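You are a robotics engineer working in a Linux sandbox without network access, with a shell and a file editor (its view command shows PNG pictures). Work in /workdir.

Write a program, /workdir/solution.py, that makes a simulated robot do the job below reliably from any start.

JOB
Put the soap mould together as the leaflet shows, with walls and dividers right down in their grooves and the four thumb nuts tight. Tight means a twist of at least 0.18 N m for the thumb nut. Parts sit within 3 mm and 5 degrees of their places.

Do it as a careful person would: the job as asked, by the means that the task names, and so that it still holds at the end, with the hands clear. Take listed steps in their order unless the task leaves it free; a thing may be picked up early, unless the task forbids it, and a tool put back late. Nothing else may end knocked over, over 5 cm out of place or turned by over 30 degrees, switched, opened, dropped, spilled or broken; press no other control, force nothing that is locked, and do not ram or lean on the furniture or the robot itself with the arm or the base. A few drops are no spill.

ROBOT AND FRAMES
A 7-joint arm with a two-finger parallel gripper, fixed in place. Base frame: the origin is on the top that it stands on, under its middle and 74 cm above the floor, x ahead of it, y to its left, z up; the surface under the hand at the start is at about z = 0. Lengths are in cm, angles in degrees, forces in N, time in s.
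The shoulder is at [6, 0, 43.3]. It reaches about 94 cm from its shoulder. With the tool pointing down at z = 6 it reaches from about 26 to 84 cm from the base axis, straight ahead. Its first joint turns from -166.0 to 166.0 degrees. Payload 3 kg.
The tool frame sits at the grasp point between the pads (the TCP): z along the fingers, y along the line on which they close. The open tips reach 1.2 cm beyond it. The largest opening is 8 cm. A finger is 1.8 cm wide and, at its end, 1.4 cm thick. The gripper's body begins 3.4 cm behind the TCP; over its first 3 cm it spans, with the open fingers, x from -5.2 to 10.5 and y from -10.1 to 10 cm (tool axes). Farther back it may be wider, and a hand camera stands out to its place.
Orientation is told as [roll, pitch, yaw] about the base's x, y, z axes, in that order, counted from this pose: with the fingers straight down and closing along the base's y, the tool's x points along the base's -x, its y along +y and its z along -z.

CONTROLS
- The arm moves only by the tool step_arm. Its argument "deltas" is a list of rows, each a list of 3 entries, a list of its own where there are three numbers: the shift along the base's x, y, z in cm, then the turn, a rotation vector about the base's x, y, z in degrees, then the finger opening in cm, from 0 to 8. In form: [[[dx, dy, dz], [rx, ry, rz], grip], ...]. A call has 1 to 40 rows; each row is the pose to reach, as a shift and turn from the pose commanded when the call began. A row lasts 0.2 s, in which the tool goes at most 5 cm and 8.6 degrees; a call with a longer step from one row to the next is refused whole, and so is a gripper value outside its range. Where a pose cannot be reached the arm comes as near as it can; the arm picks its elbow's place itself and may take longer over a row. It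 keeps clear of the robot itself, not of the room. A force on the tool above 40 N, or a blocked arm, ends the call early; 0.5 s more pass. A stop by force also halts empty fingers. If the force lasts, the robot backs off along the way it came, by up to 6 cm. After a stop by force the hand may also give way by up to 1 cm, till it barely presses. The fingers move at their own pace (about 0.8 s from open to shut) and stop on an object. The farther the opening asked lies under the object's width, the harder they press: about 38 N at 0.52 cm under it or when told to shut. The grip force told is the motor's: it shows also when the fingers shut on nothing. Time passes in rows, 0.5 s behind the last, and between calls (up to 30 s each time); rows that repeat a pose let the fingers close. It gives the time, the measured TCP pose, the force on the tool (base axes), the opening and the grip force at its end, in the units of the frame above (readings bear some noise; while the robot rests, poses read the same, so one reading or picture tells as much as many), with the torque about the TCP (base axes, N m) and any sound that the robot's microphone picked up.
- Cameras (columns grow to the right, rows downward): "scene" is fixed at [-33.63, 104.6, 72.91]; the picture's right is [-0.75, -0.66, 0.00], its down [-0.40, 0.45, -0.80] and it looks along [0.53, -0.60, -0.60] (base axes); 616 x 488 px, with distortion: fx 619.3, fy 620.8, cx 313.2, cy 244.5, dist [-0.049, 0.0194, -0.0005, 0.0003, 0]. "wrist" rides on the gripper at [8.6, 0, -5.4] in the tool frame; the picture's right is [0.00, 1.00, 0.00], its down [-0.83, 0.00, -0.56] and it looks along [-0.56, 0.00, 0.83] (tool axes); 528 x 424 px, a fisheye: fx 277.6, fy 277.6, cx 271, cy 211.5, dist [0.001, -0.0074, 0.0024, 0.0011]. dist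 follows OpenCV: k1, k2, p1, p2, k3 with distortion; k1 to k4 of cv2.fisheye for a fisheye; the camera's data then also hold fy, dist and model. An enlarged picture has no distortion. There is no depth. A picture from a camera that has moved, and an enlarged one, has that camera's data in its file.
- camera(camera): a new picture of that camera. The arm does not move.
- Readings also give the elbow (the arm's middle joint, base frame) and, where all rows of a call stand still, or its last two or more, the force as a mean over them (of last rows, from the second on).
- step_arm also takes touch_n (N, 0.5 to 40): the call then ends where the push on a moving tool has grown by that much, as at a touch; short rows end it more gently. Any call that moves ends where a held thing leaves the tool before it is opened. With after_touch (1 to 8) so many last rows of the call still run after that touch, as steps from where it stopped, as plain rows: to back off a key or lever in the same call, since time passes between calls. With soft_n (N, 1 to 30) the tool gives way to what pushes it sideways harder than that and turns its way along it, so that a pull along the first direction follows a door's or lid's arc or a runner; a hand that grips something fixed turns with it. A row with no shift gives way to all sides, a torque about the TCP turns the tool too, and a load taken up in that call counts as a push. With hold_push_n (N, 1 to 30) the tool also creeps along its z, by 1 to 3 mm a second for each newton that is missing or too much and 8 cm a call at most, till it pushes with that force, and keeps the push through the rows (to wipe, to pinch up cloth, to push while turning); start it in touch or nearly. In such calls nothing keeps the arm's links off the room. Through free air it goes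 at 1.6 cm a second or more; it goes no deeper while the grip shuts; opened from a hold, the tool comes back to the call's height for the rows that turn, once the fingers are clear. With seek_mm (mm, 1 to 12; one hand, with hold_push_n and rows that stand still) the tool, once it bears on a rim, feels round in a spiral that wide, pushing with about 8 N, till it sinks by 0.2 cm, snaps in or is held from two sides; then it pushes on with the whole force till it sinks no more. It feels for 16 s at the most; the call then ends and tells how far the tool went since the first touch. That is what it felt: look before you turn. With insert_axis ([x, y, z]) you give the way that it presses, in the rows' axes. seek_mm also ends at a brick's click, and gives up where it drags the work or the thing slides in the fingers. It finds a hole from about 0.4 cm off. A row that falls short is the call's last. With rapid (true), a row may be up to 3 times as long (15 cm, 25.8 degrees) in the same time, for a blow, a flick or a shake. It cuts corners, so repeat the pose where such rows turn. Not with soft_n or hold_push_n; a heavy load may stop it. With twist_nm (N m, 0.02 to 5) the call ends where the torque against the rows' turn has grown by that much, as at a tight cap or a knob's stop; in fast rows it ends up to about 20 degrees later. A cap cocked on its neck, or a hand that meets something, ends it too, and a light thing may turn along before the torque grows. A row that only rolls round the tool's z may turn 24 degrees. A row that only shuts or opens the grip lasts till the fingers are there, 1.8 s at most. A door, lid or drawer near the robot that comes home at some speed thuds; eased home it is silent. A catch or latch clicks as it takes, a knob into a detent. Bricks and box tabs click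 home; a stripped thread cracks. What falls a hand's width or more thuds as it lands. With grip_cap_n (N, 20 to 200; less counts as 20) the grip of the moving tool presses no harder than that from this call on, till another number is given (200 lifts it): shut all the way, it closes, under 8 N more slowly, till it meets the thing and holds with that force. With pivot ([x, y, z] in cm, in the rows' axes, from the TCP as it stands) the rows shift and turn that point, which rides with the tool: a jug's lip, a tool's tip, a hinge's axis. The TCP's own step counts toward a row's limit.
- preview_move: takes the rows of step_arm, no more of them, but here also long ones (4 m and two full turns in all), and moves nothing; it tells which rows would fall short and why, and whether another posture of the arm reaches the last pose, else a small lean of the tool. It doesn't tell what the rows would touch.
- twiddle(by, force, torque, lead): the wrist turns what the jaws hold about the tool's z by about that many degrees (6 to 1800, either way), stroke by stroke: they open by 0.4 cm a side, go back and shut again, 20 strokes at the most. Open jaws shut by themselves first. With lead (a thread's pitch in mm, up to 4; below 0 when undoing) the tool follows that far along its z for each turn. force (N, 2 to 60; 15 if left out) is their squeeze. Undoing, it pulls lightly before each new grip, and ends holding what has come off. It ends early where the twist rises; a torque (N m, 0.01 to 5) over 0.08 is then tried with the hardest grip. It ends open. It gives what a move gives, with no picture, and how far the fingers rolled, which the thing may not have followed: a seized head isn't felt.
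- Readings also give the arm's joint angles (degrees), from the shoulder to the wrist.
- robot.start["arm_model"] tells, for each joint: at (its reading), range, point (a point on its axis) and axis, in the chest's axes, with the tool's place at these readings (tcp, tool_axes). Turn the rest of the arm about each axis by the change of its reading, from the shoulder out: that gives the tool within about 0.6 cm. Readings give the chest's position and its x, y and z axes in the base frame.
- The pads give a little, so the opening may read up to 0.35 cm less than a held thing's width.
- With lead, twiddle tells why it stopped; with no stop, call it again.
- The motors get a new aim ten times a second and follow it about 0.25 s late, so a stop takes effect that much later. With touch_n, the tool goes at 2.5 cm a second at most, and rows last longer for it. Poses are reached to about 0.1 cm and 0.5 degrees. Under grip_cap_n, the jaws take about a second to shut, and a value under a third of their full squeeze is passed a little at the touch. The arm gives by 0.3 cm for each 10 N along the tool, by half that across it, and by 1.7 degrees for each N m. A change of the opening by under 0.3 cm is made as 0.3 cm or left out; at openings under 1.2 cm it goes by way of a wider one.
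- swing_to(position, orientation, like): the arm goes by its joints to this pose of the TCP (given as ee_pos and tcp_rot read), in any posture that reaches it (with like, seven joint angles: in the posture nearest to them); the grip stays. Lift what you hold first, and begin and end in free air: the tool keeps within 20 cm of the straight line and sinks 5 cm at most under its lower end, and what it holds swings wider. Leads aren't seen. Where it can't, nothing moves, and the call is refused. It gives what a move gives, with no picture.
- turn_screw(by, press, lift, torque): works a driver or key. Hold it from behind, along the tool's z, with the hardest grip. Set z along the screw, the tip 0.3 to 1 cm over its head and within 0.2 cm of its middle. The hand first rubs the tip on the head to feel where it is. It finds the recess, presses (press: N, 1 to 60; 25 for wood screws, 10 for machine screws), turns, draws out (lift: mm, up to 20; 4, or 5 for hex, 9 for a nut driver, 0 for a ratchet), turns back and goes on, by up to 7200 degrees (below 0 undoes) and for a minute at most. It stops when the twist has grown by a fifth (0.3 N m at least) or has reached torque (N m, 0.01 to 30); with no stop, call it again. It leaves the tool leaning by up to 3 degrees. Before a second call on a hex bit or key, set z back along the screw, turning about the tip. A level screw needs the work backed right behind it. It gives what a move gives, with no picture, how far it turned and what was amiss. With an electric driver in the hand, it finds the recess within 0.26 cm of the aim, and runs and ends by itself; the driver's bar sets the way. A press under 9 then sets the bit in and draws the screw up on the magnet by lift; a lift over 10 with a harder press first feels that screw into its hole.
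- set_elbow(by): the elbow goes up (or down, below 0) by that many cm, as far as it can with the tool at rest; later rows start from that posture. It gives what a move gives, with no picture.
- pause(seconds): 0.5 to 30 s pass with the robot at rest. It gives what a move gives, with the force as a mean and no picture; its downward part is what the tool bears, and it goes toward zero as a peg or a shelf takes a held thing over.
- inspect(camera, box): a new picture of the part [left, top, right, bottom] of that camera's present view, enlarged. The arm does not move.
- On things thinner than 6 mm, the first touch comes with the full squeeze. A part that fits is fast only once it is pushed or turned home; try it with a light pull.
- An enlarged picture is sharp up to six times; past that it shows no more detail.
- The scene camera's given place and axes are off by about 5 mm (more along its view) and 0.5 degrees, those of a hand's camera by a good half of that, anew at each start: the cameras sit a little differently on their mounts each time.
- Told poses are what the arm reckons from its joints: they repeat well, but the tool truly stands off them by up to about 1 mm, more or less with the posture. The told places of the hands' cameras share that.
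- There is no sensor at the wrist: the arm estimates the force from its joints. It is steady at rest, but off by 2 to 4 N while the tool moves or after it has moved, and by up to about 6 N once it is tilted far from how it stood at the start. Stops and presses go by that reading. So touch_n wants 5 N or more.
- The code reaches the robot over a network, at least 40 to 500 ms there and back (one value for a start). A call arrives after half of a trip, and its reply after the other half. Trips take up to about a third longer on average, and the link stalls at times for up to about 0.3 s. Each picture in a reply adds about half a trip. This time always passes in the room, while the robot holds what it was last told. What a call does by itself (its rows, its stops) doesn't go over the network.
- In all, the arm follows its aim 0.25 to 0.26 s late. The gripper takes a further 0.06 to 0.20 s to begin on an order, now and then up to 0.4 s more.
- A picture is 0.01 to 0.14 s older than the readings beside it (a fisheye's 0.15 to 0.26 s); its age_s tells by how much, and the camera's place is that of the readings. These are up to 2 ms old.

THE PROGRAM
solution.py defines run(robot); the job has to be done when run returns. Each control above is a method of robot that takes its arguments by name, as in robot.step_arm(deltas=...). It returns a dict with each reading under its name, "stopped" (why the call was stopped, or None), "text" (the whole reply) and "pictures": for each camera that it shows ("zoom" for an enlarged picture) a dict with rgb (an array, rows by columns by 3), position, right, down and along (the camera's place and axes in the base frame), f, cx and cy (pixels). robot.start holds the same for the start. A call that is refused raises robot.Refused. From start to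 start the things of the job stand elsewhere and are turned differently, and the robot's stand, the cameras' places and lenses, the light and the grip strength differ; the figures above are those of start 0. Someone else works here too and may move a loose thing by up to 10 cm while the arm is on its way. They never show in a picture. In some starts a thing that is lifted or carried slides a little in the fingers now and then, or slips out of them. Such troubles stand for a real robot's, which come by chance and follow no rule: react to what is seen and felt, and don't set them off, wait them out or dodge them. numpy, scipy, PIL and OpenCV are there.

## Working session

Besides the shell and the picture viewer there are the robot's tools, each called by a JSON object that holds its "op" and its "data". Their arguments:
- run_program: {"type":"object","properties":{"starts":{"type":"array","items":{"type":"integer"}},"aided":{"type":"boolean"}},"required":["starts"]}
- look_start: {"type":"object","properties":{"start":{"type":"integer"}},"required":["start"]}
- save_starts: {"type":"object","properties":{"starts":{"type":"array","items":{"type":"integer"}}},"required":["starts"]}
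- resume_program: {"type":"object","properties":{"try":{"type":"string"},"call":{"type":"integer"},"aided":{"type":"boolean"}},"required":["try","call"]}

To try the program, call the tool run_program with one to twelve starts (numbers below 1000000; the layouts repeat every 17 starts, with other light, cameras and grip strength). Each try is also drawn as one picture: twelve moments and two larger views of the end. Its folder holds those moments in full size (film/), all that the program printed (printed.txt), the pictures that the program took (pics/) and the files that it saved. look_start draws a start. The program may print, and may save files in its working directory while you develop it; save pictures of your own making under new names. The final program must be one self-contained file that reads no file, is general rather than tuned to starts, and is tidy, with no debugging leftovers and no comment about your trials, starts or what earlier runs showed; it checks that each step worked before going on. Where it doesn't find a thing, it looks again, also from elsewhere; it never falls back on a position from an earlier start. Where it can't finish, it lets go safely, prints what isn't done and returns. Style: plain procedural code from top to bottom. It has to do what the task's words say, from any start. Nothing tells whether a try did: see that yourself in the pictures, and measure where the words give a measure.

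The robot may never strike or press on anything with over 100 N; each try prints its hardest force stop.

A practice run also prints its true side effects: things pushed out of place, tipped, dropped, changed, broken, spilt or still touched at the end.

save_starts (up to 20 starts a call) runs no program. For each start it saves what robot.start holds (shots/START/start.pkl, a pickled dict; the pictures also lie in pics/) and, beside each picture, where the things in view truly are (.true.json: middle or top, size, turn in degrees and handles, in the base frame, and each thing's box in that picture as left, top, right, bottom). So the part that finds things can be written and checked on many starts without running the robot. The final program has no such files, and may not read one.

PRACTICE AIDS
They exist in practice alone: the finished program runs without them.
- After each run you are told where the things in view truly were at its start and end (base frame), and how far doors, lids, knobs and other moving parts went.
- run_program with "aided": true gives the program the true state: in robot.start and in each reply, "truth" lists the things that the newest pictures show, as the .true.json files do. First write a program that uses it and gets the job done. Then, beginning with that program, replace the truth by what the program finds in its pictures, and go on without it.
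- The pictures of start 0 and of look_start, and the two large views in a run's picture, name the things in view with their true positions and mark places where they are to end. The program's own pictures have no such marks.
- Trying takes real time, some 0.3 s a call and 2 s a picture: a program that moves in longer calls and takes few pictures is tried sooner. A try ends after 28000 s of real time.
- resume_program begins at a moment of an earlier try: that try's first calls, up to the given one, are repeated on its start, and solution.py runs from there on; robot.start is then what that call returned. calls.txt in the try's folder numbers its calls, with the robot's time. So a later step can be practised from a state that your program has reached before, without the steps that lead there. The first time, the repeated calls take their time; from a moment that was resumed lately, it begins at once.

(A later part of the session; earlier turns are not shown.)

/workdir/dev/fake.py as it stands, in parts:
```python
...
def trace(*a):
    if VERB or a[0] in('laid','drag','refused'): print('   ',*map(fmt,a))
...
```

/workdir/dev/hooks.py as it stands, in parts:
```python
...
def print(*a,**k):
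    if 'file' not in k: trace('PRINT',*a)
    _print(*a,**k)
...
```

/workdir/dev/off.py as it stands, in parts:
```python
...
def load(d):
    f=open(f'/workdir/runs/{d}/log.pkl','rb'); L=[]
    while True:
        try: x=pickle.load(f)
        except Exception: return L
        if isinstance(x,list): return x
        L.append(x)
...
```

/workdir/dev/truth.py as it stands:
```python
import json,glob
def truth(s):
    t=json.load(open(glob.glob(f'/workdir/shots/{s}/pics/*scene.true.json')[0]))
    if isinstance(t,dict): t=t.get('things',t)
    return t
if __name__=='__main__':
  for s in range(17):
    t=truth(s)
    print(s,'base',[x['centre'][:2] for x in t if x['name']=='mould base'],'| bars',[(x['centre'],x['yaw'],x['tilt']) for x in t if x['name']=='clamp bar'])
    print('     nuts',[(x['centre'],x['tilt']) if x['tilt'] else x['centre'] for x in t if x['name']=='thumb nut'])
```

{"op": "run_program", "data": {"starts": [70,71,72,73,74,75,76,77,78,79,80,82]}}

```text
start 70: the program ran to its end; ended at 1512 s after 578 calls; force stops 0; side effects: none; picture: runs/031_start70/film.png
truly, at the start (base frame, cm): side wall middle [33.5, 60.0, 3.5], turned 180.0 degrees; end wall middle [34.5, 66.0, 3.5], turned 180.0 degrees; clamp bar middle [29.0, 76.2, 1.8], turned -95.0 degrees; side wall middle [33.5, 22.0, 3.5], turned 0.0 degrees; end wall middle [34.5, 16.0, 3.5], turned 0.0 degrees; clamp bar middle [37.7, -4.5, 0.6], turned -93.0 degrees; long divider middle [34.5, 71.5, 3.4], turned 0.0 degrees; short divider middle [34.5, 10.5, 3.4], turned 0.0 degrees; thumb nut middle [16.9, 48.4, 2.4], turned 0.0 degrees; thumb nut middle [11.6, 46.7, 1.2], turned -133.0 degrees; thumb nut middle [13.8, 39.8, 1.2], turned 68.0 degrees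; thumb nut middle [11.1, 27.4, 1.2], turned 51.0 degrees; mould base middle [34.5, 41.0, 5.4], turned -90.0 degrees; mould work board middle [31.5, 41.0, 1.2], turned -90.0 degrees
truly, at the end (base frame, cm): side wall middle [27.7, 41.0, 5.4], turned -90.0 degrees; end wall middle [34.6, 50.6, 5.5], turned 180.0 degrees; clamp bar middle [34.4, 52.2, 8.3], turned -90.0 degrees; side wall middle [41.3, 40.9, 5.4], turned 90.0 degrees; end wall middle [34.4, 31.3, 5.4], turned 0.0 degrees; clamp bar middle [34.4, 29.8, 8.3], turned -90.0 degrees; long divider middle [34.4, 40.9, 5.4], turned 89.0 degrees; short divider middle [34.4, 41.0, 5.4], turned -1.0 degrees; thumb nut middle [27.6, 29.8, 10.1], turned 136.0 degrees; thumb nut middle [41.2, 29.8, 10.1], turned -97.0 degrees; thumb nut middle [27.7, 52.2, 10.1], turned -91.0 degrees; thumb nut middle [41.3, 52.2, 10.1], turned 119.0 degrees; mould base middle [34.5, 41.0, 5.4], turned -90.0 degrees; mould work board middle [31.5, 41.0, 1.2], turned -90.0 degrees; soap mould leaflet middle [59.3, 44.0, 13.3], turned -89.0 degrees
Trying again: the end wall cannot be brought to its place in this hold.
The mould is put together.

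start 71: the program ran to its end; ended at 1427 s after 531 calls; force stops 0; side effects: none; picture: runs/031_start71/film.png
truly, at the start (base frame, cm): side wall middle [33.5, 55.0, 3.5], turned 180.0 degrees; end wall middle [34.5, 61.0, 3.5], turned 180.0 degrees; clamp bar middle [31.8, 76.4, 1.7], turned -71.0 degrees; side wall middle [33.5, 17.0, 3.5], turned 0.0 degrees; end wall middle [34.5, 11.0, 3.5], turned 0.0 degrees; clamp bar middle [39.8, -1.4, 1.8], turned -91.0 degrees; long divider middle [34.5, 66.5, 3.4], turned 0.0 degrees; short divider middle [34.5, 5.5, 3.4], turned 0.0 degrees; thumb nut middle [19.0, 43.7, 2.4], turned -21.0 degrees; thumb nut middle [19.0, 39.5, 2.4], turned -90.0 degrees; thumb nut middle [18.1, 34.0, 2.4], turned 160.0 degrees; thumb nut middle [11.4, 32.2, 1.2], turned -139.0 degrees; mould base middle [34.5, 36.0, 5.4], turned -90.0 degrees; mould work board middle [31.5, 36.0, 1.2], turned -90.0 degrees
truly, at the end (base frame, cm): side wall middle [27.8, 36.1, 5.4], turned -90.0 degrees; end wall middle [34.7, 45.6, 5.5], turned 180.0 degrees; clamp bar middle [34.6, 47.3, 8.3], turned -90.0 degrees; side wall middle [41.4, 36.1, 5.4], turned 90.0 degrees; end wall middle [34.6, 26.4, 5.4], turned 0.0 degrees; clamp bar middle [34.5, 24.9, 8.3], turned 90.0 degrees; long divider middle [34.6, 36.0, 5.4], turned 90.0 degrees; short divider middle [34.6, 36.1, 5.4], turned 0.0 degrees; thumb nut middle [27.7, 24.8, 10.1], turned 130.0 degrees; thumb nut middle [27.8, 47.2, 10.1], turned -8.0 degrees; thumb nut middle [41.4, 47.2, 10.1], turned -47.0 degrees; thumb nut middle [41.3, 24.8, 10.1], turned 115.0 degrees; mould base middle [34.5, 36.0, 5.4], turned -90.0 degrees; mould work board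 middle [31.5, 36.0, 1.2], turned -90.0 degrees; soap mould leaflet middle [58.5, 36.0, 13.3], turned -90.0 degrees
The mould is put together.

start 72: the program ran to its end; ended at 1599 s after 515 calls; force stops 0; side effects: none; picture: runs/031_start72/film.png
truly, at the start (base frame, cm): side wall middle [33.5, 55.0, 3.5], turned -180.0 degrees; end wall middle [34.5, 61.0, 3.5], turned -180.0 degrees; clamp bar middle [32.9, 75.4, 1.8], turned -115.0 degrees; side wall middle [33.5, 17.0, 3.5], turned 0.0 degrees; end wall middle [34.5, 11.0, 3.5], turned 0.0 degrees; clamp bar middle [34.4, -5.2, 1.3], turned -90.0 degrees; long divider middle [34.5, 66.5, 3.4], turned 0.0 degrees; short divider middle [34.5, 5.5, 3.4], turned 0.0 degrees; thumb nut middle [12.7, 48.1, 1.2], turned 57.0 degrees; thumb nut middle [21.8, 42.0, 2.4], turned -63.0 degrees; thumb nut middle [12.0, 34.0, 1.2], turned -110.0 degrees; thumb nut middle [19.0, 25.5, 2.4], turned -90.0 degrees; mould base middle [34.5, 36.0, 5.4], turned -90.0 degrees; mould work board middle [31.5, 36.0, 1.2], turned -90.0 degrees; soap mould leaflet middle [58.7, 36.8, 13.3], turned -90.0 degrees
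truly, at the end (base frame, cm): side wall middle [27.7, 35.9, 5.4], turned -90.0 degrees; end wall middle [34.4, 45.5, 5.5], turned 180.0 degrees; clamp bar middle [34.5, 47.2, 8.3], turned 90.0 degrees; side wall middle [41.3, 35.9, 5.4], turned 90.0 degrees; end wall middle [34.5, 26.3, 5.4], turned 0.0 degrees; clamp bar middle [34.6, 24.8, 8.3], turned 90.0 degrees; long divider middle [34.5, 35.9, 5.4], turned 90.0 degrees; short divider middle [34.5, 36.0, 5.4], turned 0.0 degrees; thumb nut middle [41.3, 24.8, 10.1], turned -124.0 degrees; thumb nut middle [27.7, 24.8, 10.1], turned -63.0 degrees; thumb nut middle [27.7, 47.2, 10.1], turned -123.0 degrees; thumb nut middle [41.3, 47.2, 10.1], turned -133.0 degrees; mould base middle [34.5, 36.0, 5.4], turned -90.0 degrees; mould work board middle [31.5, 36.0, 1.2], turned -90.0 degrees; soap mould leaflet middle [58.7, 36.8, 13.3], turned -90.0 degrees
The mould is put together.

start 73: the program ran to its end; ended at 1494 s after 531 calls; force stops 0; side effects: none; picture: runs/031_start73/film.png
truly, at the start (base frame, cm): side wall middle [33.5, 60.0, 3.5], turned -180.0 degrees; end wall middle [34.5, 66.0, 3.5], turned -180.0 degrees; clamp bar middle [36.5, 77.5, 1.8], turned -90.0 degrees; side wall middle [33.5, 22.0, 3.5], turned 0.0 degrees; end wall middle [34.5, 16.0, 3.5], turned 0.0 degrees; clamp bar middle [36.2, -0.5, 1.4], turned -104.0 degrees; long divider middle [34.5, 71.5, 3.4], turned 0.0 degrees; short divider middle [34.5, 10.5, 3.4], turned 0.0 degrees; thumb nut middle [16.5, 53.6, 2.4], turned -174.0 degrees; thumb nut middle [21.6, 49.9, 2.4], turned 174.0 degrees; thumb nut middle [13.6, 33.0, 1.2], turned -152.0 degrees; thumb nut middle [11.8, 26.7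, 1.2], turned -175.0 degrees; mould base middle [34.5, 41.0, 5.4], turned -90.0 degrees; mould work board middle [31.5, 41.0, 1.2], turned -90.0 degrees; soap mould leaflet middle [58.5, 41.0, 13.3], turned -90.0 degrees
truly, at the end (base frame, cm): side wall middle [27.7, 41.0, 5.4], turned -90.0 degrees; end wall middle [34.4, 50.6, 5.5], turned 179.0 degrees; clamp bar middle [34.5, 52.2, 8.3], turned -90.0 degrees; side wall middle [41.3, 40.9, 5.4], turned 90.0 degrees; end wall middle [34.5, 31.3, 5.4], turned -1.0 degrees; clamp bar middle [34.4, 29.8, 8.3], turned 90.0 degrees; long divider middle [34.5, 40.9, 5.4], turned 90.0 degrees; short divider middle [34.5, 41.0, 5.4], turned -1.0 degrees; thumb nut middle [27.7, 52.2, 10.1], turned -93.0 degrees; thumb nut middle [41.3, 52.2, 10.1], turned -163.0 degrees; thumb nut middle [27.6, 29.8, 10.1], turned 33.0 degrees; thumb nut middle [41.2, 29.8, 10.1], turned 25.0 degrees; mould base middle [34.4, 41.0, 5.4], turned -90.0 degrees; mould work board middle [31.4, 41.0, 1.2], turned -90.0 degrees; soap mould leaflet middle [58.5, 41.0, 13.3], turned -90.0 degrees
The mould is put together.

start 74: the program ran to its end; ended at 1642 s after 597 calls; force stops 0; side effects: none; picture: runs/031_start74/film.png
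truly, at the start (base frame, cm): side wall middle [20.0, 33.5, 3.5], turned -90.0 degrees; end wall middle [14.0, 34.5, 3.5], turned -90.0 degrees; clamp bar middle [0.2, 40.2, 1.8], turned 28.0 degrees; side wall middle [58.0, 33.5, 3.5], turned 90.0 degrees; end wall middle [64.0, 34.5, 3.5], turned 90.0 degrees; clamp bar middle [82.0, 33.0, 1.5], turned -65.0 degrees; long divider middle [8.5, 34.5, 3.4], turned 90.0 degrees; short divider middle [69.5, 34.5, 3.4], turned 90.0 degrees; thumb nut middle [31.8, 10.4, 1.2], turned -114.0 degrees; thumb nut middle [34.8, 16.1, 2.4], turned -14.0 degrees; thumb nut middle [42.4, 15.2, 2.4], turned 111.0 degrees; thumb nut middle [46.9, 13.2, 1.3], turned 1.0 degrees; soap mould leaflet middle [39.0, 58.5, 13.3], turned 0.0 degrees
truly, at the end (base frame, cm): side wall middle [38.9, 27.7, 5.4], turned 0.0 degrees; end wall middle [29.4, 34.7, 5.4], turned -90.0 degrees; clamp bar middle [27.9, 34.6, 8.3], turned 0.0 degrees; side wall middle [39.0, 41.4, 5.4], turned 180.0 degrees; end wall middle [48.6, 34.6, 5.5], turned 90.0 degrees; clamp bar middle [50.2, 34.5, 8.3], turned 0.0 degrees; long divider middle [39.0, 34.6, 5.4], turned 0.0 degrees; short divider middle [39.0, 34.6, 5.4], turned 90.0 degrees; thumb nut middle [50.2, 41.3, 10.1], turned 62.0 degrees; thumb nut middle [27.8, 27.7, 10.1], turned 15.0 degrees; thumb nut middle [50.2, 27.7, 10.1], turned -87.0 degrees; thumb nut middle [27.8, 41.3, 10.1], turned 17.0 degrees; mould base middle [39.0, 34.5, 5.4], turned 0.0 degrees; mould work board middle [39.0, 31.5, 1.2], turned 0.0 degrees; soap mould leaflet middle [39.0, 58.5, 13.3], turned 0.0 degrees
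Trying again: the clamp bar has slipped out of the fingers.
solution.py:1147: UserWarning: Gimbal lock detected. Setting third angle to zero since it is not possible to uniquely determine all angles.
  trace("located", kind.name, frame, quality, measure.__name__)
The mould is put together.

start 75: the program ran to its end; ended at 1528 s after 505 calls; force stops 1, the hardest at 40 N; side effects: none; picture: runs/031_start75/film.png
truly, at the start (base frame, cm): side wall middle [33.5, 60.0, 3.5], turned 180.0 degrees; end wall middle [34.5, 66.0, 3.5], turned 180.0 degrees; clamp bar middle [36.5, 77.5, 1.8], turned -90.0 degrees; side wall middle [33.5, 22.0, 3.5], turned 0.0 degrees; end wall middle [34.5, 16.0, 3.5], turned 0.0 degrees; clamp bar middle [37.9, 0.1, 1.5], turned -81.0 degrees; long divider middle [34.5, 71.5, 3.4], turned 0.0 degrees; short divider middle [34.5, 10.5, 3.4], turned 0.0 degrees; thumb nut middle [17.7, 55.6, 2.4], turned -10.0 degrees; thumb nut middle [9.6, 47.8, 1.2], turned -87.0 degrees; thumb nut middle [15.5, 38.1, 2.4], turned 10.0 degrees; thumb nut middle [12.7, 30.5, 1.2], turned -77.0 degrees; soap mould leaflet middle [59.1, 44.2, 13.3], turned -91.0 degrees; mould base middle [34.5, 41.0, 5.4], turned -90.0 degrees; mould work board middle [31.5, 41.0, 1.2], turned -90.0 degrees
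truly, at the end (base frame, cm): side wall middle [27.6, 41.1, 5.4], turned -90.0 degrees; end wall middle [34.5, 50.7, 5.4], turned 179.0 degrees; clamp bar middle [34.5, 52.2, 8.3], turned -91.0 degrees; side wall middle [41.3, 41.0, 5.4], turned 90.0 degrees; end wall middle [34.4, 31.4, 5.5], turned 0.0 degrees; clamp bar middle [34.4, 29.8, 8.3], turned -90.0 degrees; long divider middle [34.4, 41.0, 5.4], turned 90.0 degrees; short divider middle [34.4, 41.1, 5.4], turned 0.0 degrees; thumb nut middle [41.3, 52.2, 10.1], turned 47.0 degrees; thumb nut middle [41.2, 29.8, 10.1], turned 175.0 degrees; thumb nut middle [27.6, 29.8, 10.1], turned -84.0 degrees; thumb nut middle [27.7, 52.2, 10.1], turned -23.0 degrees; mould base middle [34.4, 41.0, 5.4], turned -90.0 degrees; mould work board middle [31.4, 41.0, 1.2], turned -90.0 degrees; soap mould leaflet middle [59.1, 44.2, 13.3], turned -91.0 degrees
The mould is put together.

start 76: the program ran to its end; ended at 1612 s after 529 calls; force stops 0; side effects: none; picture: runs/031_start76/film.png
truly, at the start (base frame, cm): side wall middle [33.5, 55.0, 3.5], turned 180.0 degrees; end wall middle [34.5, 61.0, 3.5], turned 180.0 degrees; clamp bar middle [39.0, 76.9, 1.7], turned -4.0 degrees; side wall middle [33.5, 17.0, 3.5], turned 0.0 degrees; end wall middle [34.5, 11.0, 3.5], turned 0.0 degrees; clamp bar middle [31.7, -9.8, 0.6], turned -111.0 degrees; long divider middle [34.5, 66.5, 3.4], turned 0.0 degrees; short divider middle [34.5, 5.5, 3.4], turned 0.0 degrees; thumb nut middle [21.7, 43.5, 2.4], turned -134.0 degrees; thumb nut middle [13.2, 37.3, 1.2], turned 27.0 degrees; thumb nut middle [9.0, 30.2, 1.2], turned 142.0 degrees; thumb nut middle [14.0, 25.6, 1.2],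 turned 157.0 degrees; soap mould leaflet middle [59.0, 37.4, 13.3], turned -90.0 degrees; mould base middle [34.5, 36.0, 5.4], turned -90.0 degrees; mould work board middle [31.5, 36.0, 1.2], turned -90.0 degrees
truly, at the end (base frame, cm): side wall middle [27.8, 35.9, 5.4], turned -90.0 degrees; end wall middle [34.7, 45.5, 5.5], turned 180.0 degrees; clamp bar middle [34.6, 47.1, 8.3], turned -90.0 degrees; side wall middle [41.5, 35.9, 5.4], turned 90.0 degrees; end wall middle [34.7, 26.2, 5.4], turned 0.0 degrees; clamp bar middle [34.6, 24.7, 8.3], turned 90.0 degrees; long divider middle [34.7, 35.9, 5.4], turned 90.0 degrees; short divider middle [34.7, 35.9, 5.4], turned 0.0 degrees; thumb nut middle [41.4, 47.1, 10.1], turned -110.0 degrees; thumb nut middle [27.8, 24.7, 10.1], turned -158.0 degrees; thumb nut middle [27.8, 47.1, 10.1], turned 64.0 degrees; thumb nut middle [41.4, 24.7, 10.1], turned -59.0 degrees; mould base middle [34.6, 35.9, 5.4], turned -90.0 degrees; mould work board middle [31.6, 36.0, 1.2], turned -90.0 degrees; soap mould leaflet middle [59.0, 37.4, 13.3], turned -90.0 degrees
The mould is put together.

start 77: the program ran to its end; ended at 1477 s after 510 calls; force stops 0; side effects: none; picture: runs/031_start77/film.png
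truly, at the start (base frame, cm): side wall middle [33.5, 60.0, 3.5], turned -180.0 degrees; end wall middle [34.5, 66.0, 3.5], turned -180.0 degrees; clamp bar middle [36.5, 77.5, 1.8], turned -90.0 degrees; side wall middle [33.5, 22.0, 3.5], turned 0.0 degrees; end wall middle [34.5, 16.0, 3.5], turned 0.0 degrees; clamp bar middle [36.1, -5.0, 1.3], turned -6.0 degrees; long divider middle [34.5, 71.5, 3.4], turned 0.0 degrees; short divider middle [34.5, 10.5, 3.4], turned 0.0 degrees; thumb nut middle [18.2, 46.9, 2.4], turned -20.0 degrees; thumb nut middle [13.7, 42.5, 1.2], turned 5.0 degrees; thumb nut middle [14.1, 32.6, 1.2], turned 54.0 degrees; thumb nut middle [19.0, 30.5, 2.4], turned -90.0 degrees; mould work board middle [31.5, 41.0, 1.2], turned -90.0 degrees; mould base middle [34.5, 41.0, 5.4], turned -90.0 degrees
truly, at the end (base frame, cm): side wall middle [27.7, 41.0, 5.4], turned -90.0 degrees; end wall middle [34.5, 50.6, 5.4], turned -179.0 degrees; clamp bar middle [34.4, 52.3, 8.3], turned -90.0 degrees; side wall middle [41.3, 41.1, 5.4], turned 90.0 degrees; end wall middle [34.6, 31.4, 5.4], turned 1.0 degrees; clamp bar middle [34.5, 29.9, 8.3], turned -90.0 degrees; long divider middle [34.5, 41.0, 5.4], turned 90.0 degrees; short divider middle [34.5, 41.0, 5.4], turned 1.0 degrees; thumb nut middle [27.7, 29.8, 10.1], turned -164.0 degrees; thumb nut middle [27.6, 52.2, 10.1], turned -156.0 degrees; thumb nut middle [41.3, 29.9, 10.1], turned -137.0 degrees; thumb nut middle [41.2, 52.3, 10.1], turned 76.0 degrees; mould base middle [34.4, 41.1, 5.4], turned -90.0 degrees; mould work board middle [31.4, 41.0, 1.2], turned -90.0 degrees; soap mould leaflet middle [59.2, 42.9, 13.3], turned -89.0 degrees
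The mould is put together.

start 78: the program ran to its end; ended at 1663 s after 580 calls; force stops 1, the hardest at 40 N; side effects: none; picture: runs/031_start78/film.png
truly, at the start (base frame, cm): side wall middle [33.5, 55.0, 3.5], turned -180.0 degrees; end wall middle [34.5, 61.0, 3.5], turned -180.0 degrees; clamp bar middle [34.0, 75.3, 1.8], turned -106.0 degrees; side wall middle [33.5, 17.0, 3.5], turned 0.0 degrees; end wall middle [34.5, 11.0, 3.5], turned 0.0 degrees; clamp bar middle [33.2, -6.5, 1.5], turned -16.0 degrees; long divider middle [34.5, 66.5, 3.4], turned 0.0 degrees; short divider middle [34.5, 5.5, 3.4], turned 0.0 degrees; thumb nut middle [11.0, 44.9, 1.2], turned 6.0 degrees; thumb nut middle [15.9, 37.1, 2.4], turned -89.0 degrees; thumb nut middle [10.6, 34.3, 1.2], turned -113.0 degrees; thumb nut middle [13.7, 28.4, 1.2], turned 89.0 degrees; soap mould leaflet middle [58.5, 36.0, 13.3], turned -90.0 degrees; mould base middle [34.5, 36.0, 5.4], turned -90.0 degrees; mould work board middle [31.5, 36.0, 1.2], turned -90.0 degrees
truly, at the end (base frame, cm): side wall middle [27.7, 36.1, 5.4], turned -90.0 degrees; end wall middle [34.4, 45.8, 5.4], turned -180.0 degrees; clamp bar middle [34.4, 47.3, 8.3], turned 90.0 degrees; side wall middle [41.3, 36.2, 5.4], turned 90.0 degrees; end wall middle [34.6, 26.5, 5.4], turned 0.0 degrees; clamp bar middle [34.5, 25.0, 8.3], turned -90.0 degrees; long divider middle [34.4, 36.1, 5.4], turned 91.0 degrees; short divider middle [34.4, 36.2, 5.4], turned 0.0 degrees; thumb nut middle [41.3, 24.9, 10.1], turned -97.0 degrees; thumb nut middle [27.6, 47.3, 10.1], turned 47.0 degrees; thumb nut middle [41.2, 47.3, 10.1], turned 162.0 degrees; thumb nut middle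 [27.7, 24.9, 10.1], turned -78.0 degrees; mould base middle [34.5, 36.1, 5.4], turned -90.0 degrees; mould work board middle [31.5, 36.1, 1.2], turned -90.0 degrees; soap mould leaflet middle [58.5, 36.0, 13.3], turned -90.0 degrees
Trying again: the thumb nut is not where it was.
solution.py:1147: UserWarning: Gimbal lock detected. Setting third angle to zero since it is not possible to uniquely determine all angles.
  trace("located", kind.name, frame, quality, measure.__name__)
The mould is put together.

start 79: the program ran to its end; ended at 1493 s after 512 calls; force stops 0; side effects: none; picture: runs/031_start79/film.png
truly, at the start (base frame, cm): side wall middle [33.5, 55.0, 3.5], turned -180.0 degrees; end wall middle [34.5, 61.0, 3.5], turned -180.0 degrees; clamp bar middle [28.0, 76.2, 1.8], turned -134.0 degrees; side wall middle [33.5, 17.0, 3.5], turned 0.0 degrees; end wall middle [34.5, 11.0, 3.5], turned 0.0 degrees; clamp bar middle [37.3, -9.3, 1.3], turned -35.0 degrees; long divider middle [34.5, 66.5, 3.4], turned 0.0 degrees; short divider middle [34.5, 5.5, 3.4], turned 0.0 degrees; thumb nut middle [16.1, 53.2, 2.4], turned 93.0 degrees; thumb nut middle [17.2, 40.1, 2.4], turned -33.0 degrees; thumb nut middle [12.1, 27.9, 1.2], turned 139.0 degrees; thumb nut middle [19.0, 25.5, 2.4], turned -90.0 degrees; mould base middle [34.5, 36.0, 5.4], turned -90.0 degrees; mould work board middle [31.5, 36.0, 1.2], turned -90.0 degrees; soap mould leaflet middle [59.0, 33.8, 13.3], turned -91.0 degrees
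truly, at the end (base frame, cm): side wall middle [27.8, 36.1, 5.4], turned -90.0 degrees; end wall middle [34.6, 45.7, 5.5], turned -180.0 degrees; clamp bar middle [34.5, 47.3, 8.3], turned 90.0 degrees; side wall middle [41.4, 36.1, 5.4], turned 90.0 degrees; end wall middle [34.5, 26.5, 5.5], turned 0.0 degrees; clamp bar middle [34.5, 24.9, 8.3], turned -90.0 degrees; long divider middle [34.6, 36.1, 5.4], turned 90.0 degrees; short divider middle [34.6, 36.1, 5.4], turned 0.0 degrees; thumb nut middle [41.4, 24.8, 10.1], turned -10.0 degrees; thumb nut middle [27.8, 24.8, 10.1], turned 101.0 degrees; thumb nut middle [27.7, 47.2, 10.1], turned 65.0 degrees; thumb nut middle [41.3, 47.2, 10.1], turned -133.0 degrees; mould base middle [34.5, 36.0, 5.4], turned -90.0 degrees; mould work board middle [31.5, 36.1, 1.2], turned -90.0 degrees; soap mould leaflet middle [59.0, 33.8, 13.3], turned -91.0 degrees
The mould is put together.

start 80: the program ran to its end; ended at 1359 s after 490 calls; force stops 0; side effects: none; picture: runs/031_start80/film.png
truly, at the start (base frame, cm): side wall middle [33.5, 55.0, 3.5], turned -180.0 degrees; end wall middle [34.5, 61.0, 3.5], turned -180.0 degrees; clamp bar middle [36.5, 72.5, 1.8], turned -90.0 degrees; side wall middle [33.5, 17.0, 3.5], turned 0.0 degrees; end wall middle [34.5, 11.0, 3.5], turned 0.0 degrees; clamp bar middle [39.6, -8.3, 1.3], turned -123.0 degrees; long divider middle [34.5, 66.5, 3.4], turned 0.0 degrees; short divider middle [34.5, 5.5, 3.4], turned 0.0 degrees; thumb nut middle [13.0, 45.7, 1.2], turned 55.0 degrees; thumb nut middle [9.4, 41.3, 1.2], turned 87.0 degrees; thumb nut middle [9.8, 28.9, 1.2], turned -127.0 degrees; thumb nut middle [15.4, 27.3, 2.4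], turned 104.0 degrees; mould base middle [34.5, 36.0, 5.4], turned -90.0 degrees; mould work board middle [31.5, 36.0, 1.2], turned -90.0 degrees; soap mould leaflet middle [59.3, 34.9, 13.3], turned -90.0 degrees
truly, at the end (base frame, cm): side wall middle [27.7, 36.0, 5.4], turned -90.0 degrees; end wall middle [34.5, 45.6, 5.5], turned -180.0 degrees; clamp bar middle [34.5, 47.2, 8.3], turned -90.0 degrees; side wall middle [41.3, 36.0, 5.4], turned 90.0 degrees; end wall middle [34.5, 26.4, 5.4], turned 0.0 degrees; clamp bar middle [34.6, 24.9, 8.3], turned 90.0 degrees; long divider middle [34.5, 36.0, 5.4], turned 90.0 degrees; short divider middle [34.5, 36.0, 5.4], turned 0.0 degrees; thumb nut middle [27.8, 47.2, 10.1], turned -102.0 degrees; thumb nut middle [41.4, 24.8, 10.1], turned -12.0 degrees; thumb nut middle [27.8, 24.8, 10.1], turned 162.0 degrees; thumb nut middle [41.4, 47.2, 10.1], turned 68.0 degrees; mould base middle [34.6, 36.0, 5.4], turned -90.0 degrees; mould work board middle [31.5, 36.0, 1.2], turned -90.0 degrees; soap mould leaflet middle [59.3, 34.9, 13.3], turned -90.0 degrees
Trying again: the end wall cannot be brought to its place in this hold.
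The mould is put together.

start 82: the program ran to its end; ended at 1580 s after 573 calls; force stops 0; side effects: none; picture: runs/031_start82/film.png
truly, at the start (base frame, cm): side wall middle [33.5, 55.0, 3.5], turned 180.0 degrees; end wall middle [34.5, 61.0, 3.5], turned 180.0 degrees; clamp bar middle [34.3, 75.8, 1.8], turned -46.0 degrees; side wall middle [33.5, 17.0, 3.5], turned 0.0 degrees; end wall middle [34.5, 11.0, 3.5], turned 0.0 degrees; clamp bar middle [34.3, -3.8, 1.8], turned 43.0 degrees; long divider middle [34.5, 66.5, 3.4], turned 0.0 degrees; short divider middle [34.5, 5.5, 3.4], turned 0.0 degrees; thumb nut middle [9.4, 52.6, 1.2], turned -61.0 degrees; thumb nut middle [14.0, 39.3, 1.2], turned 144.0 degrees; thumb nut middle [13.9, 29.9, 1.2], turned -170.0 degrees; thumb nut middle [17.1, 23.2, 2.4], turned -59.0 degrees; mould base middle [34.5, 36.0, 5.4], turned -90.0 degrees; mould work board middle [31.5, 36.0, 1.2], turned -90.0 degrees; soap mould leaflet middle [58.5, 36.0, 13.3], turned -90.0 degrees
truly, at the end (base frame, cm): side wall middle [27.6, 35.7, 5.4], turned -90.0 degrees; end wall middle [34.4, 45.3, 5.5], turned -180.0 degrees; clamp bar middle [34.4, 47.0, 8.3], turned -90.0 degrees; side wall middle [41.2, 35.8, 5.4], turned 90.0 degrees; end wall middle [34.5, 26.1, 5.4], turned 0.0 degrees; clamp bar middle [34.5, 24.6, 8.3], turned -90.0 degrees; long divider middle [34.4, 35.7, 5.4], turned 90.0 degrees; short divider middle [34.4, 35.7, 5.4], turned 0.0 degrees; thumb nut middle [41.3, 24.6, 10.1], turned -91.0 degrees; thumb nut middle [27.7, 24.6, 10.1], turned -39.0 degrees; thumb nut middle [27.7, 47.0, 10.1], turned 117.0 degrees; thumb nut middle [41.3, 47.0, 10.1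], turned 61.0 degrees; mould base middle [34.5, 35.8, 5.4], turned -90.0 degrees; mould work board middle [31.5, 35.9, 1.2], turned -90.0 degrees; soap mould leaflet middle [58.5, 36.0, 13.3], turned -90.0 degrees
Trying again: the thumb nut has slipped out of the fingers.
solution.py:1147: UserWarning: Gimbal lock detected. Setting third angle to zero since it is not possible to uniquely determine all angles.
  trace("located", kind.name, frame, quality, measure.__name__)
The mould is put together.
```

```bash
cd /workdir; cp -r src dev/src_031; for s in 75 78; do echo == $s; grep -B4 -A3 "force on the tool passed" runs/031_start$s/trace.txt | sed 's/  */ /g' | cut -c1-200; done; for s in 70 80; do echo == $s; grep -B7 -A6 "cannot be brought" runs/031_start$s/trace.txt | sed 's/  */ /g' | cut -c1-150; done; echo; grep twiddle runs/031_start71/trace.txt | cut -c1-220 | tail -9
```

```text
== 75
767 #83 plan ('[ 0. -0. 0.17][-179.9 -0.4 89.9]', True)
773 #85 stud [-0.11 0.01 0. ] 0.79
783 #86 confirm [ 0.02 -0.03 -0.01][0. 0. 0.] 0.74
804 #87 nut touch 0.66
804 #87 STOP step_arm stopped in row 23: the force on the tool passed its limit at 40 N (the readings are from after the stop); the [27.68, 52.15, 12.1]
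811 #87 nut start 0.59 0.05
876 #87 twiddle 900.00 [27.68, 52.14, 11.06] None
938 #87 twiddle 900.00 [27.69, 52.13, 10.76] None
== 78
842 #91 located thumb nut [15.88 37.16 3.61][0.3 0.1 0. ] 0.96 measure_nut
842 #91 plan ('[ 0. 0. -0.62][-179.8 -0.2 -119.9]', True)
848 #93 stud [-0.05 0.08 -0. ] 0.72
855 #94 confirm [ 0.09 -0. -0.01][-0. 0. -0.] 0.65
876 #95 STOP step_arm stopped in row 14: the force on the tool passed its limit at 40 N (the readings are from after the stop); the [27.65, 47.3, 11.45]
879 #95 nut touch 0.77
887 #95 nut start 0.60 0.01
952 #95 twiddle 900.00 [27.65, 47.3, 11.19] None
== 70
264 #43 push [3.89 4.43]
264 #43 tap 1 [3.89 4.43]
270 #44 held [0.01 0. 0.01][ 0. -0.8 -0. ] 0.91 False
270 #44 push [4.38 4.39]
274 #45 held [-0.11 0. 0.01][ 0. -4.1 -0. ] 0.85 True
274 #45 push [3.57 4.46]
274 #45 tap 2 [3.57 4.46]
277 #45 PRINT Trying again: the end wall cannot be brought to its place in this hold.
288 #45 laid [32.87 42.1 7.7 ][-0.1 0.1 89.9]
294 #46 located end wall [32.77 41.99 7.69][-0. 0. 89.7] 1.00 measure_standing
294 #46 seated? [ 1.48 8.6 -0.01][ -0. 0. -89.9]
294 #46 plan ('[ 0. -0. -1.6][180. 0. 180.]', True)
299 #47 confirm [ 0.07 -0.03 -0. ][ 0. -0. 0.] 0.80
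304 #48 gripped [0.06 0.03 0.01][ 0. 0. -0.] 0.85 1.18
== 80
194 #30 seated? [ 0.05 -0.09 -0.19][-0. 0.3 -0.2]
197 #31 located end wall [34.44 61.01 5.7 ][ -0. 0. -179.9] 0.89 measure_standing
197 #31 seated? [ 0.01 -15.32 -2. ][-0. 0. 0.2]
197 #31 plan ('[-0. 0. -1.6][-180. 0. -180.]', True)
206 #32 confirm [ 0.09 -0.04 -0. ][-0. 0. -0.] 0.92
211 #33 gripped [ 0.04 -0.04 -0. ][ 0. 0. -0.] 0.67 1.18
217 #34 held [-0.02 0. -1.61][0. 0.6 0. ] 0.94 True
217 #34 PRINT Trying again: the end wall cannot be brought to its place in this hold.
230 #34 laid [31.46 55.12 5.68][-0.1 0.2 0.3]
236 #35 located end wall [31.42 55.1 5.7 ][-0. 0. 0.5] 0.95 measure_standing
236 #35 seated? [ 3.02 -9.41 -2. ][ -0. 0. -179.4]
236 #35 plan ('[ 0. 0. -1.6][180. 0. 180.]', True)
241 #36 confirm [-0. -0.02 -0. ][ 0. 0. -0.1] 0.66
246 #37 gripped [ 0.03 -0.05 0.01][ 0. -0. 0.] 0.73 1.18

1120 #104 twiddle 900.00 [27.78, 24.67, 10.83] None
1144 #104 twiddle 138.00 [27.72, 24.74, 10.71] the twist at the wrist rose to the torque asked for
1257 #112 twiddle 900.00 [41.35, 47.2, 11.11] None
1318 #112 twiddle 900.00 [41.3, 47.23, 10.8] None
1342 #112 twiddle 140.00 [41.37, 47.18, 10.7] the twist at the wrist rose to the torque asked for
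1364 #112 twiddle 2.00 [41.23, 24.88, 10.85] the twist at the wrist rose to the torque asked for
1384 #112 twiddle 8.00 [27.69, 47.23, 10.87] the twist at the wrist rose to the torque asked for
1403 #112 twiddle 1.00 [27.64, 24.87, 10.87] the twist at the wrist rose to the torque asked for
1423 #112 twiddle 1.00 [41.37, 47.18, 10.85] the twist at the wrist rose to the torque asked for
```

View /workdir/runs/031_start78/film.png

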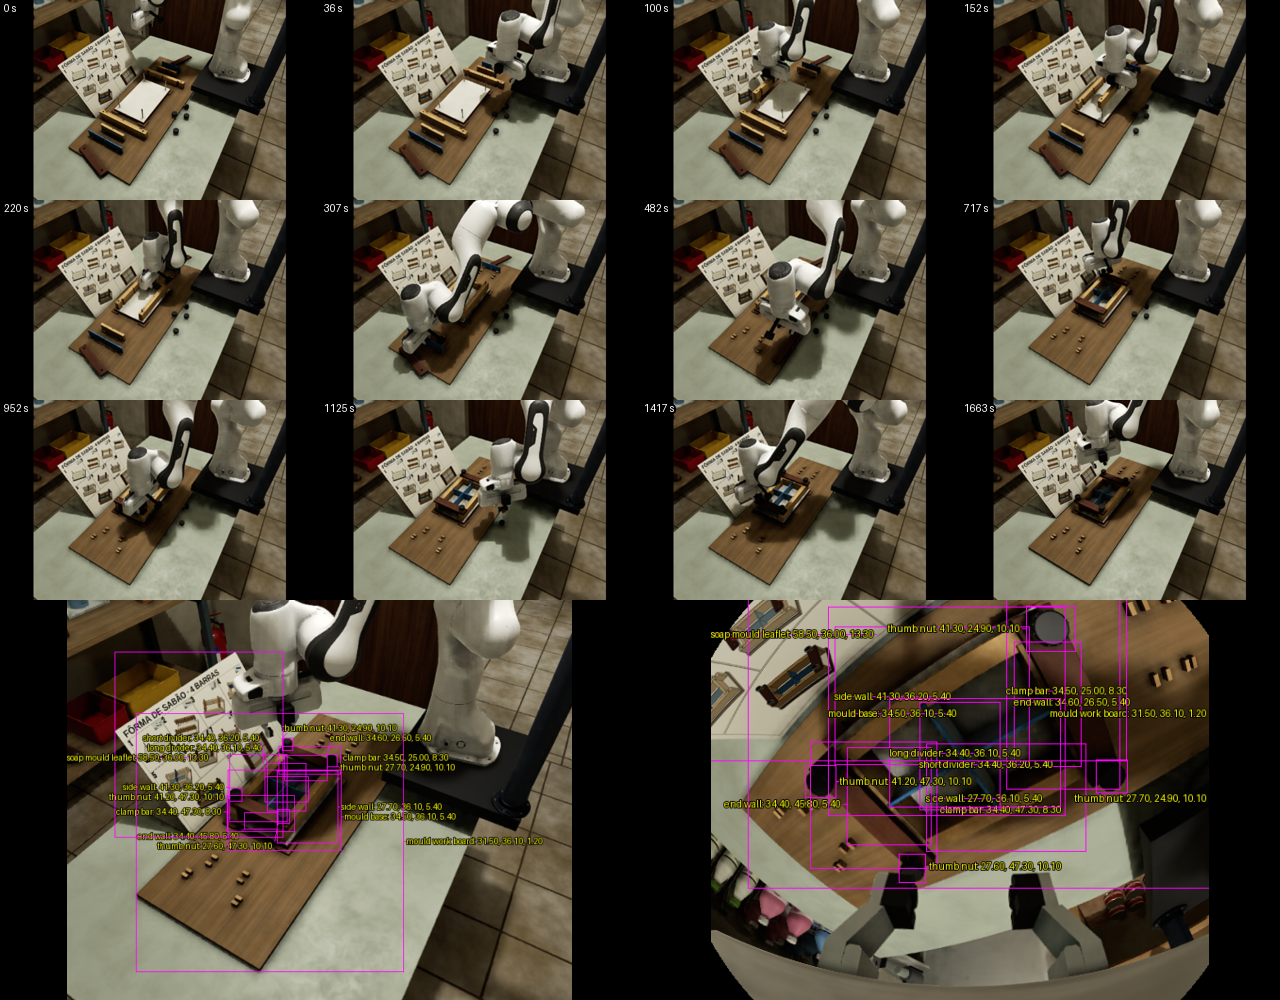

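```bash
cd /workdir; cat dev/fake.py; awk 'length>120{print FILENAME": "FNR": "$0}' src/*.py | grep -v "trace(" | cut -c1-200; grep -c "trace(" src/*.py
```

```text
exec(open('dev/off.py').read()); exec(open('dev/scene.py').read())
import traceback
VERB=len(sys.argv)>2
def fmt(a):
    if isinstance(a,np.ndarray) and a.shape==(4,4): return str(a[:3,3].round(1))+str(Rotation.from_matrix(a[:3,:3]).as_euler('xyz',degrees=True).round())
    return str(a)
def trace(*a):
    if VERB or a[0] in('laid','drag','refused'): print('   ',*map(fmt,a))
class Fake:
    class Refused(Exception): pass
    def __init__(s): s.T=measured(); s.w=8.; s.t=0; s.n=0; s.j=np.array(S.reading['joint angles'])
    def rep(s,stopped=None,**k):
        j=posture(s.T)
        if j is not None: s.j=j
        return dict(t=s.t,ee_pos=s.T[:3,3].tolist(),tcp_rot=Rotation.from_matrix(s.T[:3,:3]@DOWN).as_euler('xyz',degrees=True).tolist(),gripper_width=s.w,stopped=stopped,**{'joint angles':s.j.tolist()},**k)
    def step_arm(s,deltas,**o):
        assert 1<=len(deltas)<=40,len(deltas)
        T0=s.T; prev=T0; stop=None
        for d,r,g in deltas:
            T=pose(T0[:3,3]+d,turn(r)@T0[:3,:3])
            assert np.linalg.norm(T[:3,3]-prev[:3,3])<5 and np.linalg.norm(turn_vector(T[:3,:3]@prev[:3,:3].T))<(24 if 'hold_push_n' in o else 8.6),'long row'
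            p=S.held
            if p is not None and 'touch_n' in o:
                pts=apply(T@p.in_hand,np.vstack(nut_rims()) if p.kind is NUT else part_points(p.kind)); gr=ground(pts)
                if p.kind is BAR: gr=np.where(gr==3.2,7.7,gr)
                if p.kind is NUT: gr=np.where(gr==3.2,9.5,gr)
                if ((pts[:,2]-gr).min()<-.05 and T[2,3]<prev[2,3]) or (p.kind is NUT and o['touch_n']==7 and T[2,3]>prev[2,3]): stop='touch'; break
            if p is None and g==0 and o.get('touch_n')==5 and T[2,3]<prev[2,3]-.01 and np.allclose(d,deltas[-1][0]): stop='touch'; break
            prev=T; s.t+=.2
        if posture(prev) is None: print('    UNREACHABLE',fmt(prev),traceback.extract_stack()[-4].name)
        s.T=prev; s.t+=.8
        if g==0:
            if s.w>0 and S.held is None:
                fr=sys._getframe(3).f_locals; s.w=fr['part'].kind.size[1]-.1 if 'part' in fr else 0
        else: s.w=g
        return s.rep(stop)
    def swing_to(s,position,orientation,like):
        s.T=pose(position,Rotation.from_euler('xyz',orientation,degrees=True).as_matrix()@DOWN); s.t+=3; return s.rep()
    def twiddle(s,by,lead,torque):
        s.n+=1; s.t+=by/15; s.w=3.4
        return s.rep('rose to the torque' if s.n%3==0 or by<200 else None,**{'fingers rolled':by})
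def look(): S.robot.t+=1.5; return Record(tool=measured(),pose=measured()@S.mount,hand=[])
def look_closely(p,r): return look()
def fit(views,kind,guess,*a,**k): return guess,1.
def settle(views,kind,guess,*a): return guess
def by_grooves(v,k,f): return f
by_near_end=by_grooves
def stud_in(v,tip): return tip if not any(apart(pose(tip),p.pose)<1 for p in of_kind(S.fitted,NUT)) else None
def cur(): return sys._getframe(2).f_locals['part']
def bar_pose(v,g,*b): return cur().pose,1.
def nut_pose(v,m):
    f=cur().pose; c=apply(f,[0,0,-KNOB_HEIGHT/2]); t=tilt(f); lean=0 if t<20 else 180 if t>140 else 70 if t<85 else 90
    g=level((0,0,0),heading(f[:,2]) if 0<lean<180 else 0)@pose(axes=turn([0,lean,0]))@pose([0,0,KNOB_HEIGHT/2])
    return shifted(g,[*c[:2],float(ground(c))-apply(g,np.vstack(nut_rims()))[:,2].min()]),1.
def note_parts(*a): pass
def survey():
    move(shifted(S.aim, UP * max(0.0, LOOKOUT_Z - S.aim[2, 3]))); f=S.base
    go_to_lookout(f[:3,3],LOOKOUT_Z,heading(f[:,1]),.4); go_to_lookout(f[:3, 3], LOOKOUT_Z + 3, heading(f[:, 0]) + 180, 0.15)
    for spin in (270, 180): go_to_lookout(f[:3, 3], 26.0, heading(f[:, 0]) + spin, 0.33)
    for point in apply(f, SEARCH_PLACES):
        try: go_to_lookout(point, 26.0)
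        except Trouble as e: pass
def prepare(r): pass
_p=print; NP=[0]
def print(*a,**k):
    if str(a[0]).startswith('Trying'):
        NP[0]+=1
        if NP[0]>3: raise SystemError('too many')
    _p(*a,**k)
for s in eval(sys.argv[1]) if len(sys.argv)>1 else []:
    scene(s,'start'); 
    for p in S.loose: p.put_off=False
    S.robot=Fake(); t=time.time(); print('==',s); NP[0]=0
    try: run(S.robot)
    except SystemError: pass
    except Exception: traceback.print_exc(file=sys.stdout)
    print('   robot',round(S.robot.t),'cpu',round(time.time()-t),flush=True)
src/10_head.py: 62:     (35, -1), (10, -19), (-8, -19), (-35, -1), (-46, -6), (-22, -22), (0, -30), (22, -22), (46, -6), (24, 6), (0, 0), (-24, 6))])
src/50_find.py: 13:     S.screens = [box(pose(), *STAND), box(frame @ pose([0, 14.5, -BASE_TOP], turn([-27, 0, 0])), (-24, 0, 0), (24, 3, 30))]
src/50_find.py: 92:             frame, quality = fit([view], part.kind, part.pose, np.minimum(flat, (0.1, 0.1, 1, 1, 1, 0.4)), others, reaches)
src/50_find.py: 195:             S.racks.append(box(part.pose @ pose([sign * RACK_PLACES[part.kind.name], 0, -part.kind.size[2]]), -half, half))
src/50_find.py: 201:     spots = np.array([(place + along * width, kind.size[1] / 2 - share * depth, 0) for place, width, depth in kind.notches
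src/50_find.py: 246:     spots = [(x, y, 0) for place, radius in BAR.holes for share in (0.6, 1.6) for x, y in ring(share * radius, 8, place)]
src/60_handle.py: 49:                     yield tool, opening, abs(roll) + abs(skew) == 0 and abs(share) < 0.5 and abs(pitch) < 20 and bite > 0.7
src/60_handle.py: 61:     spots = sorted((4 * lift ** 2 + 3 * abs(aside), lift, aside) for lift in (0, 0.3, 0.55, 0.8, 1.1)[:5 if standing else 3]
src/60_handle.py: 123:     a, b = (grooves[np.linalg.norm(grooves - apply(seat, [end * kind.size[0] / 2, 0, 0]), axis=1).argmin()] for end in (-1, 1))
src/60_handle.py: 371:     return spot @ hand_down((0, out + 0.9 - BESIDE, np.clip(width * sine - 0.4, 0.1, width - 1.2) + TIP - thickness), yaw)
src/60_handle.py: 435:     for shift, lean, top, yaw in itertools.product(sorted(shifts, key=awkwardness)[:4], (0, 20, 38), tops, range(0, 360, 20)):
src/10_head.py:0
src/20_arm.py:1
src/30_cam.py:0
src/40_see.py:0
src/50_find.py:3
src/60_handle.py:7
src/70_job.py:9
```

```bash
cd /workdir; cat dev/scene.py; ls shots | tr '\n' ' '; python3 - <<'EOF'
import json,glob,pickle
for s in range(17):
    st=pickle.load(open(f'/workdir/shots/{s}/start.pkl','rb'))
    print(s,st['ee_pos'],st['tcp_rot'],st['chest position'],st['pictures']['scene']['position'])
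EOF
```

```text
from truth import truth
def scene(s,stage):
    """stage: 'bars' (walls fitted), 'nuts' (all but nuts fitted), 'start'"""
    offline(s); T=truth(s); S.racks=[]; S.false_spots=[]; S.loose=[]; S.fitted=[]; S.way_out=[]
    sw=[np.array(x['centre']) for x in T if x['name']=='end wall']; c=(sw[0]+sw[1])/2
    set_base(level([c[0],c[1],3.2],0 if s%17==6 else -90))
    K={k.name:k for k in KIT}
    for x in T:
        k=K.get(x['name']); c=np.array(x['centre'])
        if k is None: continue
        if k is BAR:
            f=min((resting(level(c+[0,0,.6],x['yaw']+90),b*S.base[:3,0]) for b in (0,-.8,.8)),key=lambda f:abs(tilt(f)-x['tilt']))
        elif k is NUT:
            yaw={6:-90,10:165,15:-165}.get(s,0)
            f=level(c,yaw)@pose(axes=turn([0,x['tilt'] if x['tilt']>10 else 0,0]))@pose([0,0,1.2])
        else: f=level(c+[0,0,k.size[2]/2],x['yaw'])
        S.loose.append(Record(kind=k,pose=f))
    note_racks()
    for k in KIT[:{'start':0,'bars':4,'nuts':5}[stage]]:
        S.loose=[p for p in S.loose if p.kind is not k]
        for _ in range(k.count): S.fitted.append(Record(kind=k,pose=free_seats(k)[0]))
def trace(*a): pass
def eul(f): return Rotation.from_matrix(f[:3,:3]@DOWN).as_euler('xyz',degrees=True).round()
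0 1 10 1006 11 12 13 14 15 16 17 2 23 3 31 4 40 5 5003 57 6 7 8 9 0 [46.09, 15.09, 27.69] [0.0, 0.0, 0.1] [0.0, 0.01, 43.32] [-33.63 104.6   72.91]
1 [24.83, 45.59, 29.18] [0.0, 0.0, 0.1] [0.01, -0.0, 43.29] [ 5.08 64.86 56.23]
2 [37.33, 31.03, 32.12] [0.0, 0.0, 0.0] [0.0, -0.01, 43.31] [-12.31  92.28  94.28]
3 [26.05, 38.51, 30.96] [0.0, 0.0, 0.1] [0.0, -0.0, 43.3] [-34.2  111.67 114.87]
4 [42.62, 13.53, 30.87] [0.0, 0.1, 0.0] [-0.0, -0.01, 43.31] [-33.63  98.76  65.4 ]
5 [2.25, 38.53, 26.53] [0.0, 0.0, 0.1] [0.0, 0.0, 43.29] [ -1.89 108.71  76.71]
6 [16.27, 48.56, 33.04] [0.0, 0.0, 0.0] [0.0, 0.01, 43.29] [ 89.76 -24.32  93.55]
7 [-0.22, 49.47, 31.61] [0.0, 0.0, 0.1] [0.01, -0.0, 43.31] [-13.56  89.19  96.86]
8 [6.4, 51.88, 31.77] [0.0, 0.0, 0.0] [-0.01, -0.0, 43.29] [-13.37  98.74  92.34]
9 [51.09, 22.85, 30.61] [0.0, 0.0, 0.0] [-0.01, -0.0, 43.31] [  4.24 109.76  76.86]
10 [24.6, 35.58, 26.84] [0.0, 0.0, 0.0] [-0.02, -0.01, 43.28] [-49.83 124.48  84.07]
11 [-6.25, 45.11, 27.53] [0.0, 0.1, 0.1] [-0.01, -0.0, 43.3] [-13.02 106.37  82.23]
12 [4.02, 51.58, 30.74] [0.0, 0.0, 0.0] [0.0, -0.01, 43.3] [-16.15 103.71  79.92]
13 [36.42, 32.13, 25.65] [0.0, -0.1, 0.2] [-0.01, 0.0, 43.32] [-38.02  95.9   66.03]
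14 [44.4, 12.79, 30.27] [0.0, 0.0, 0.0] [0.01, -0.0, 43.3] [-25.54  92.05  88.5 ]
15 [19.4, 37.22, 33.96] [0.0, 0.0, 0.0] [-0.01, 0.02, 43.3] [-28.39  95.45  83.53]
16 [32.21, 32.25, 32.73] [0.0, 0.0, 0.1] [-0.01, 0.0, 43.29] [  0.91 103.84  87.68]
```

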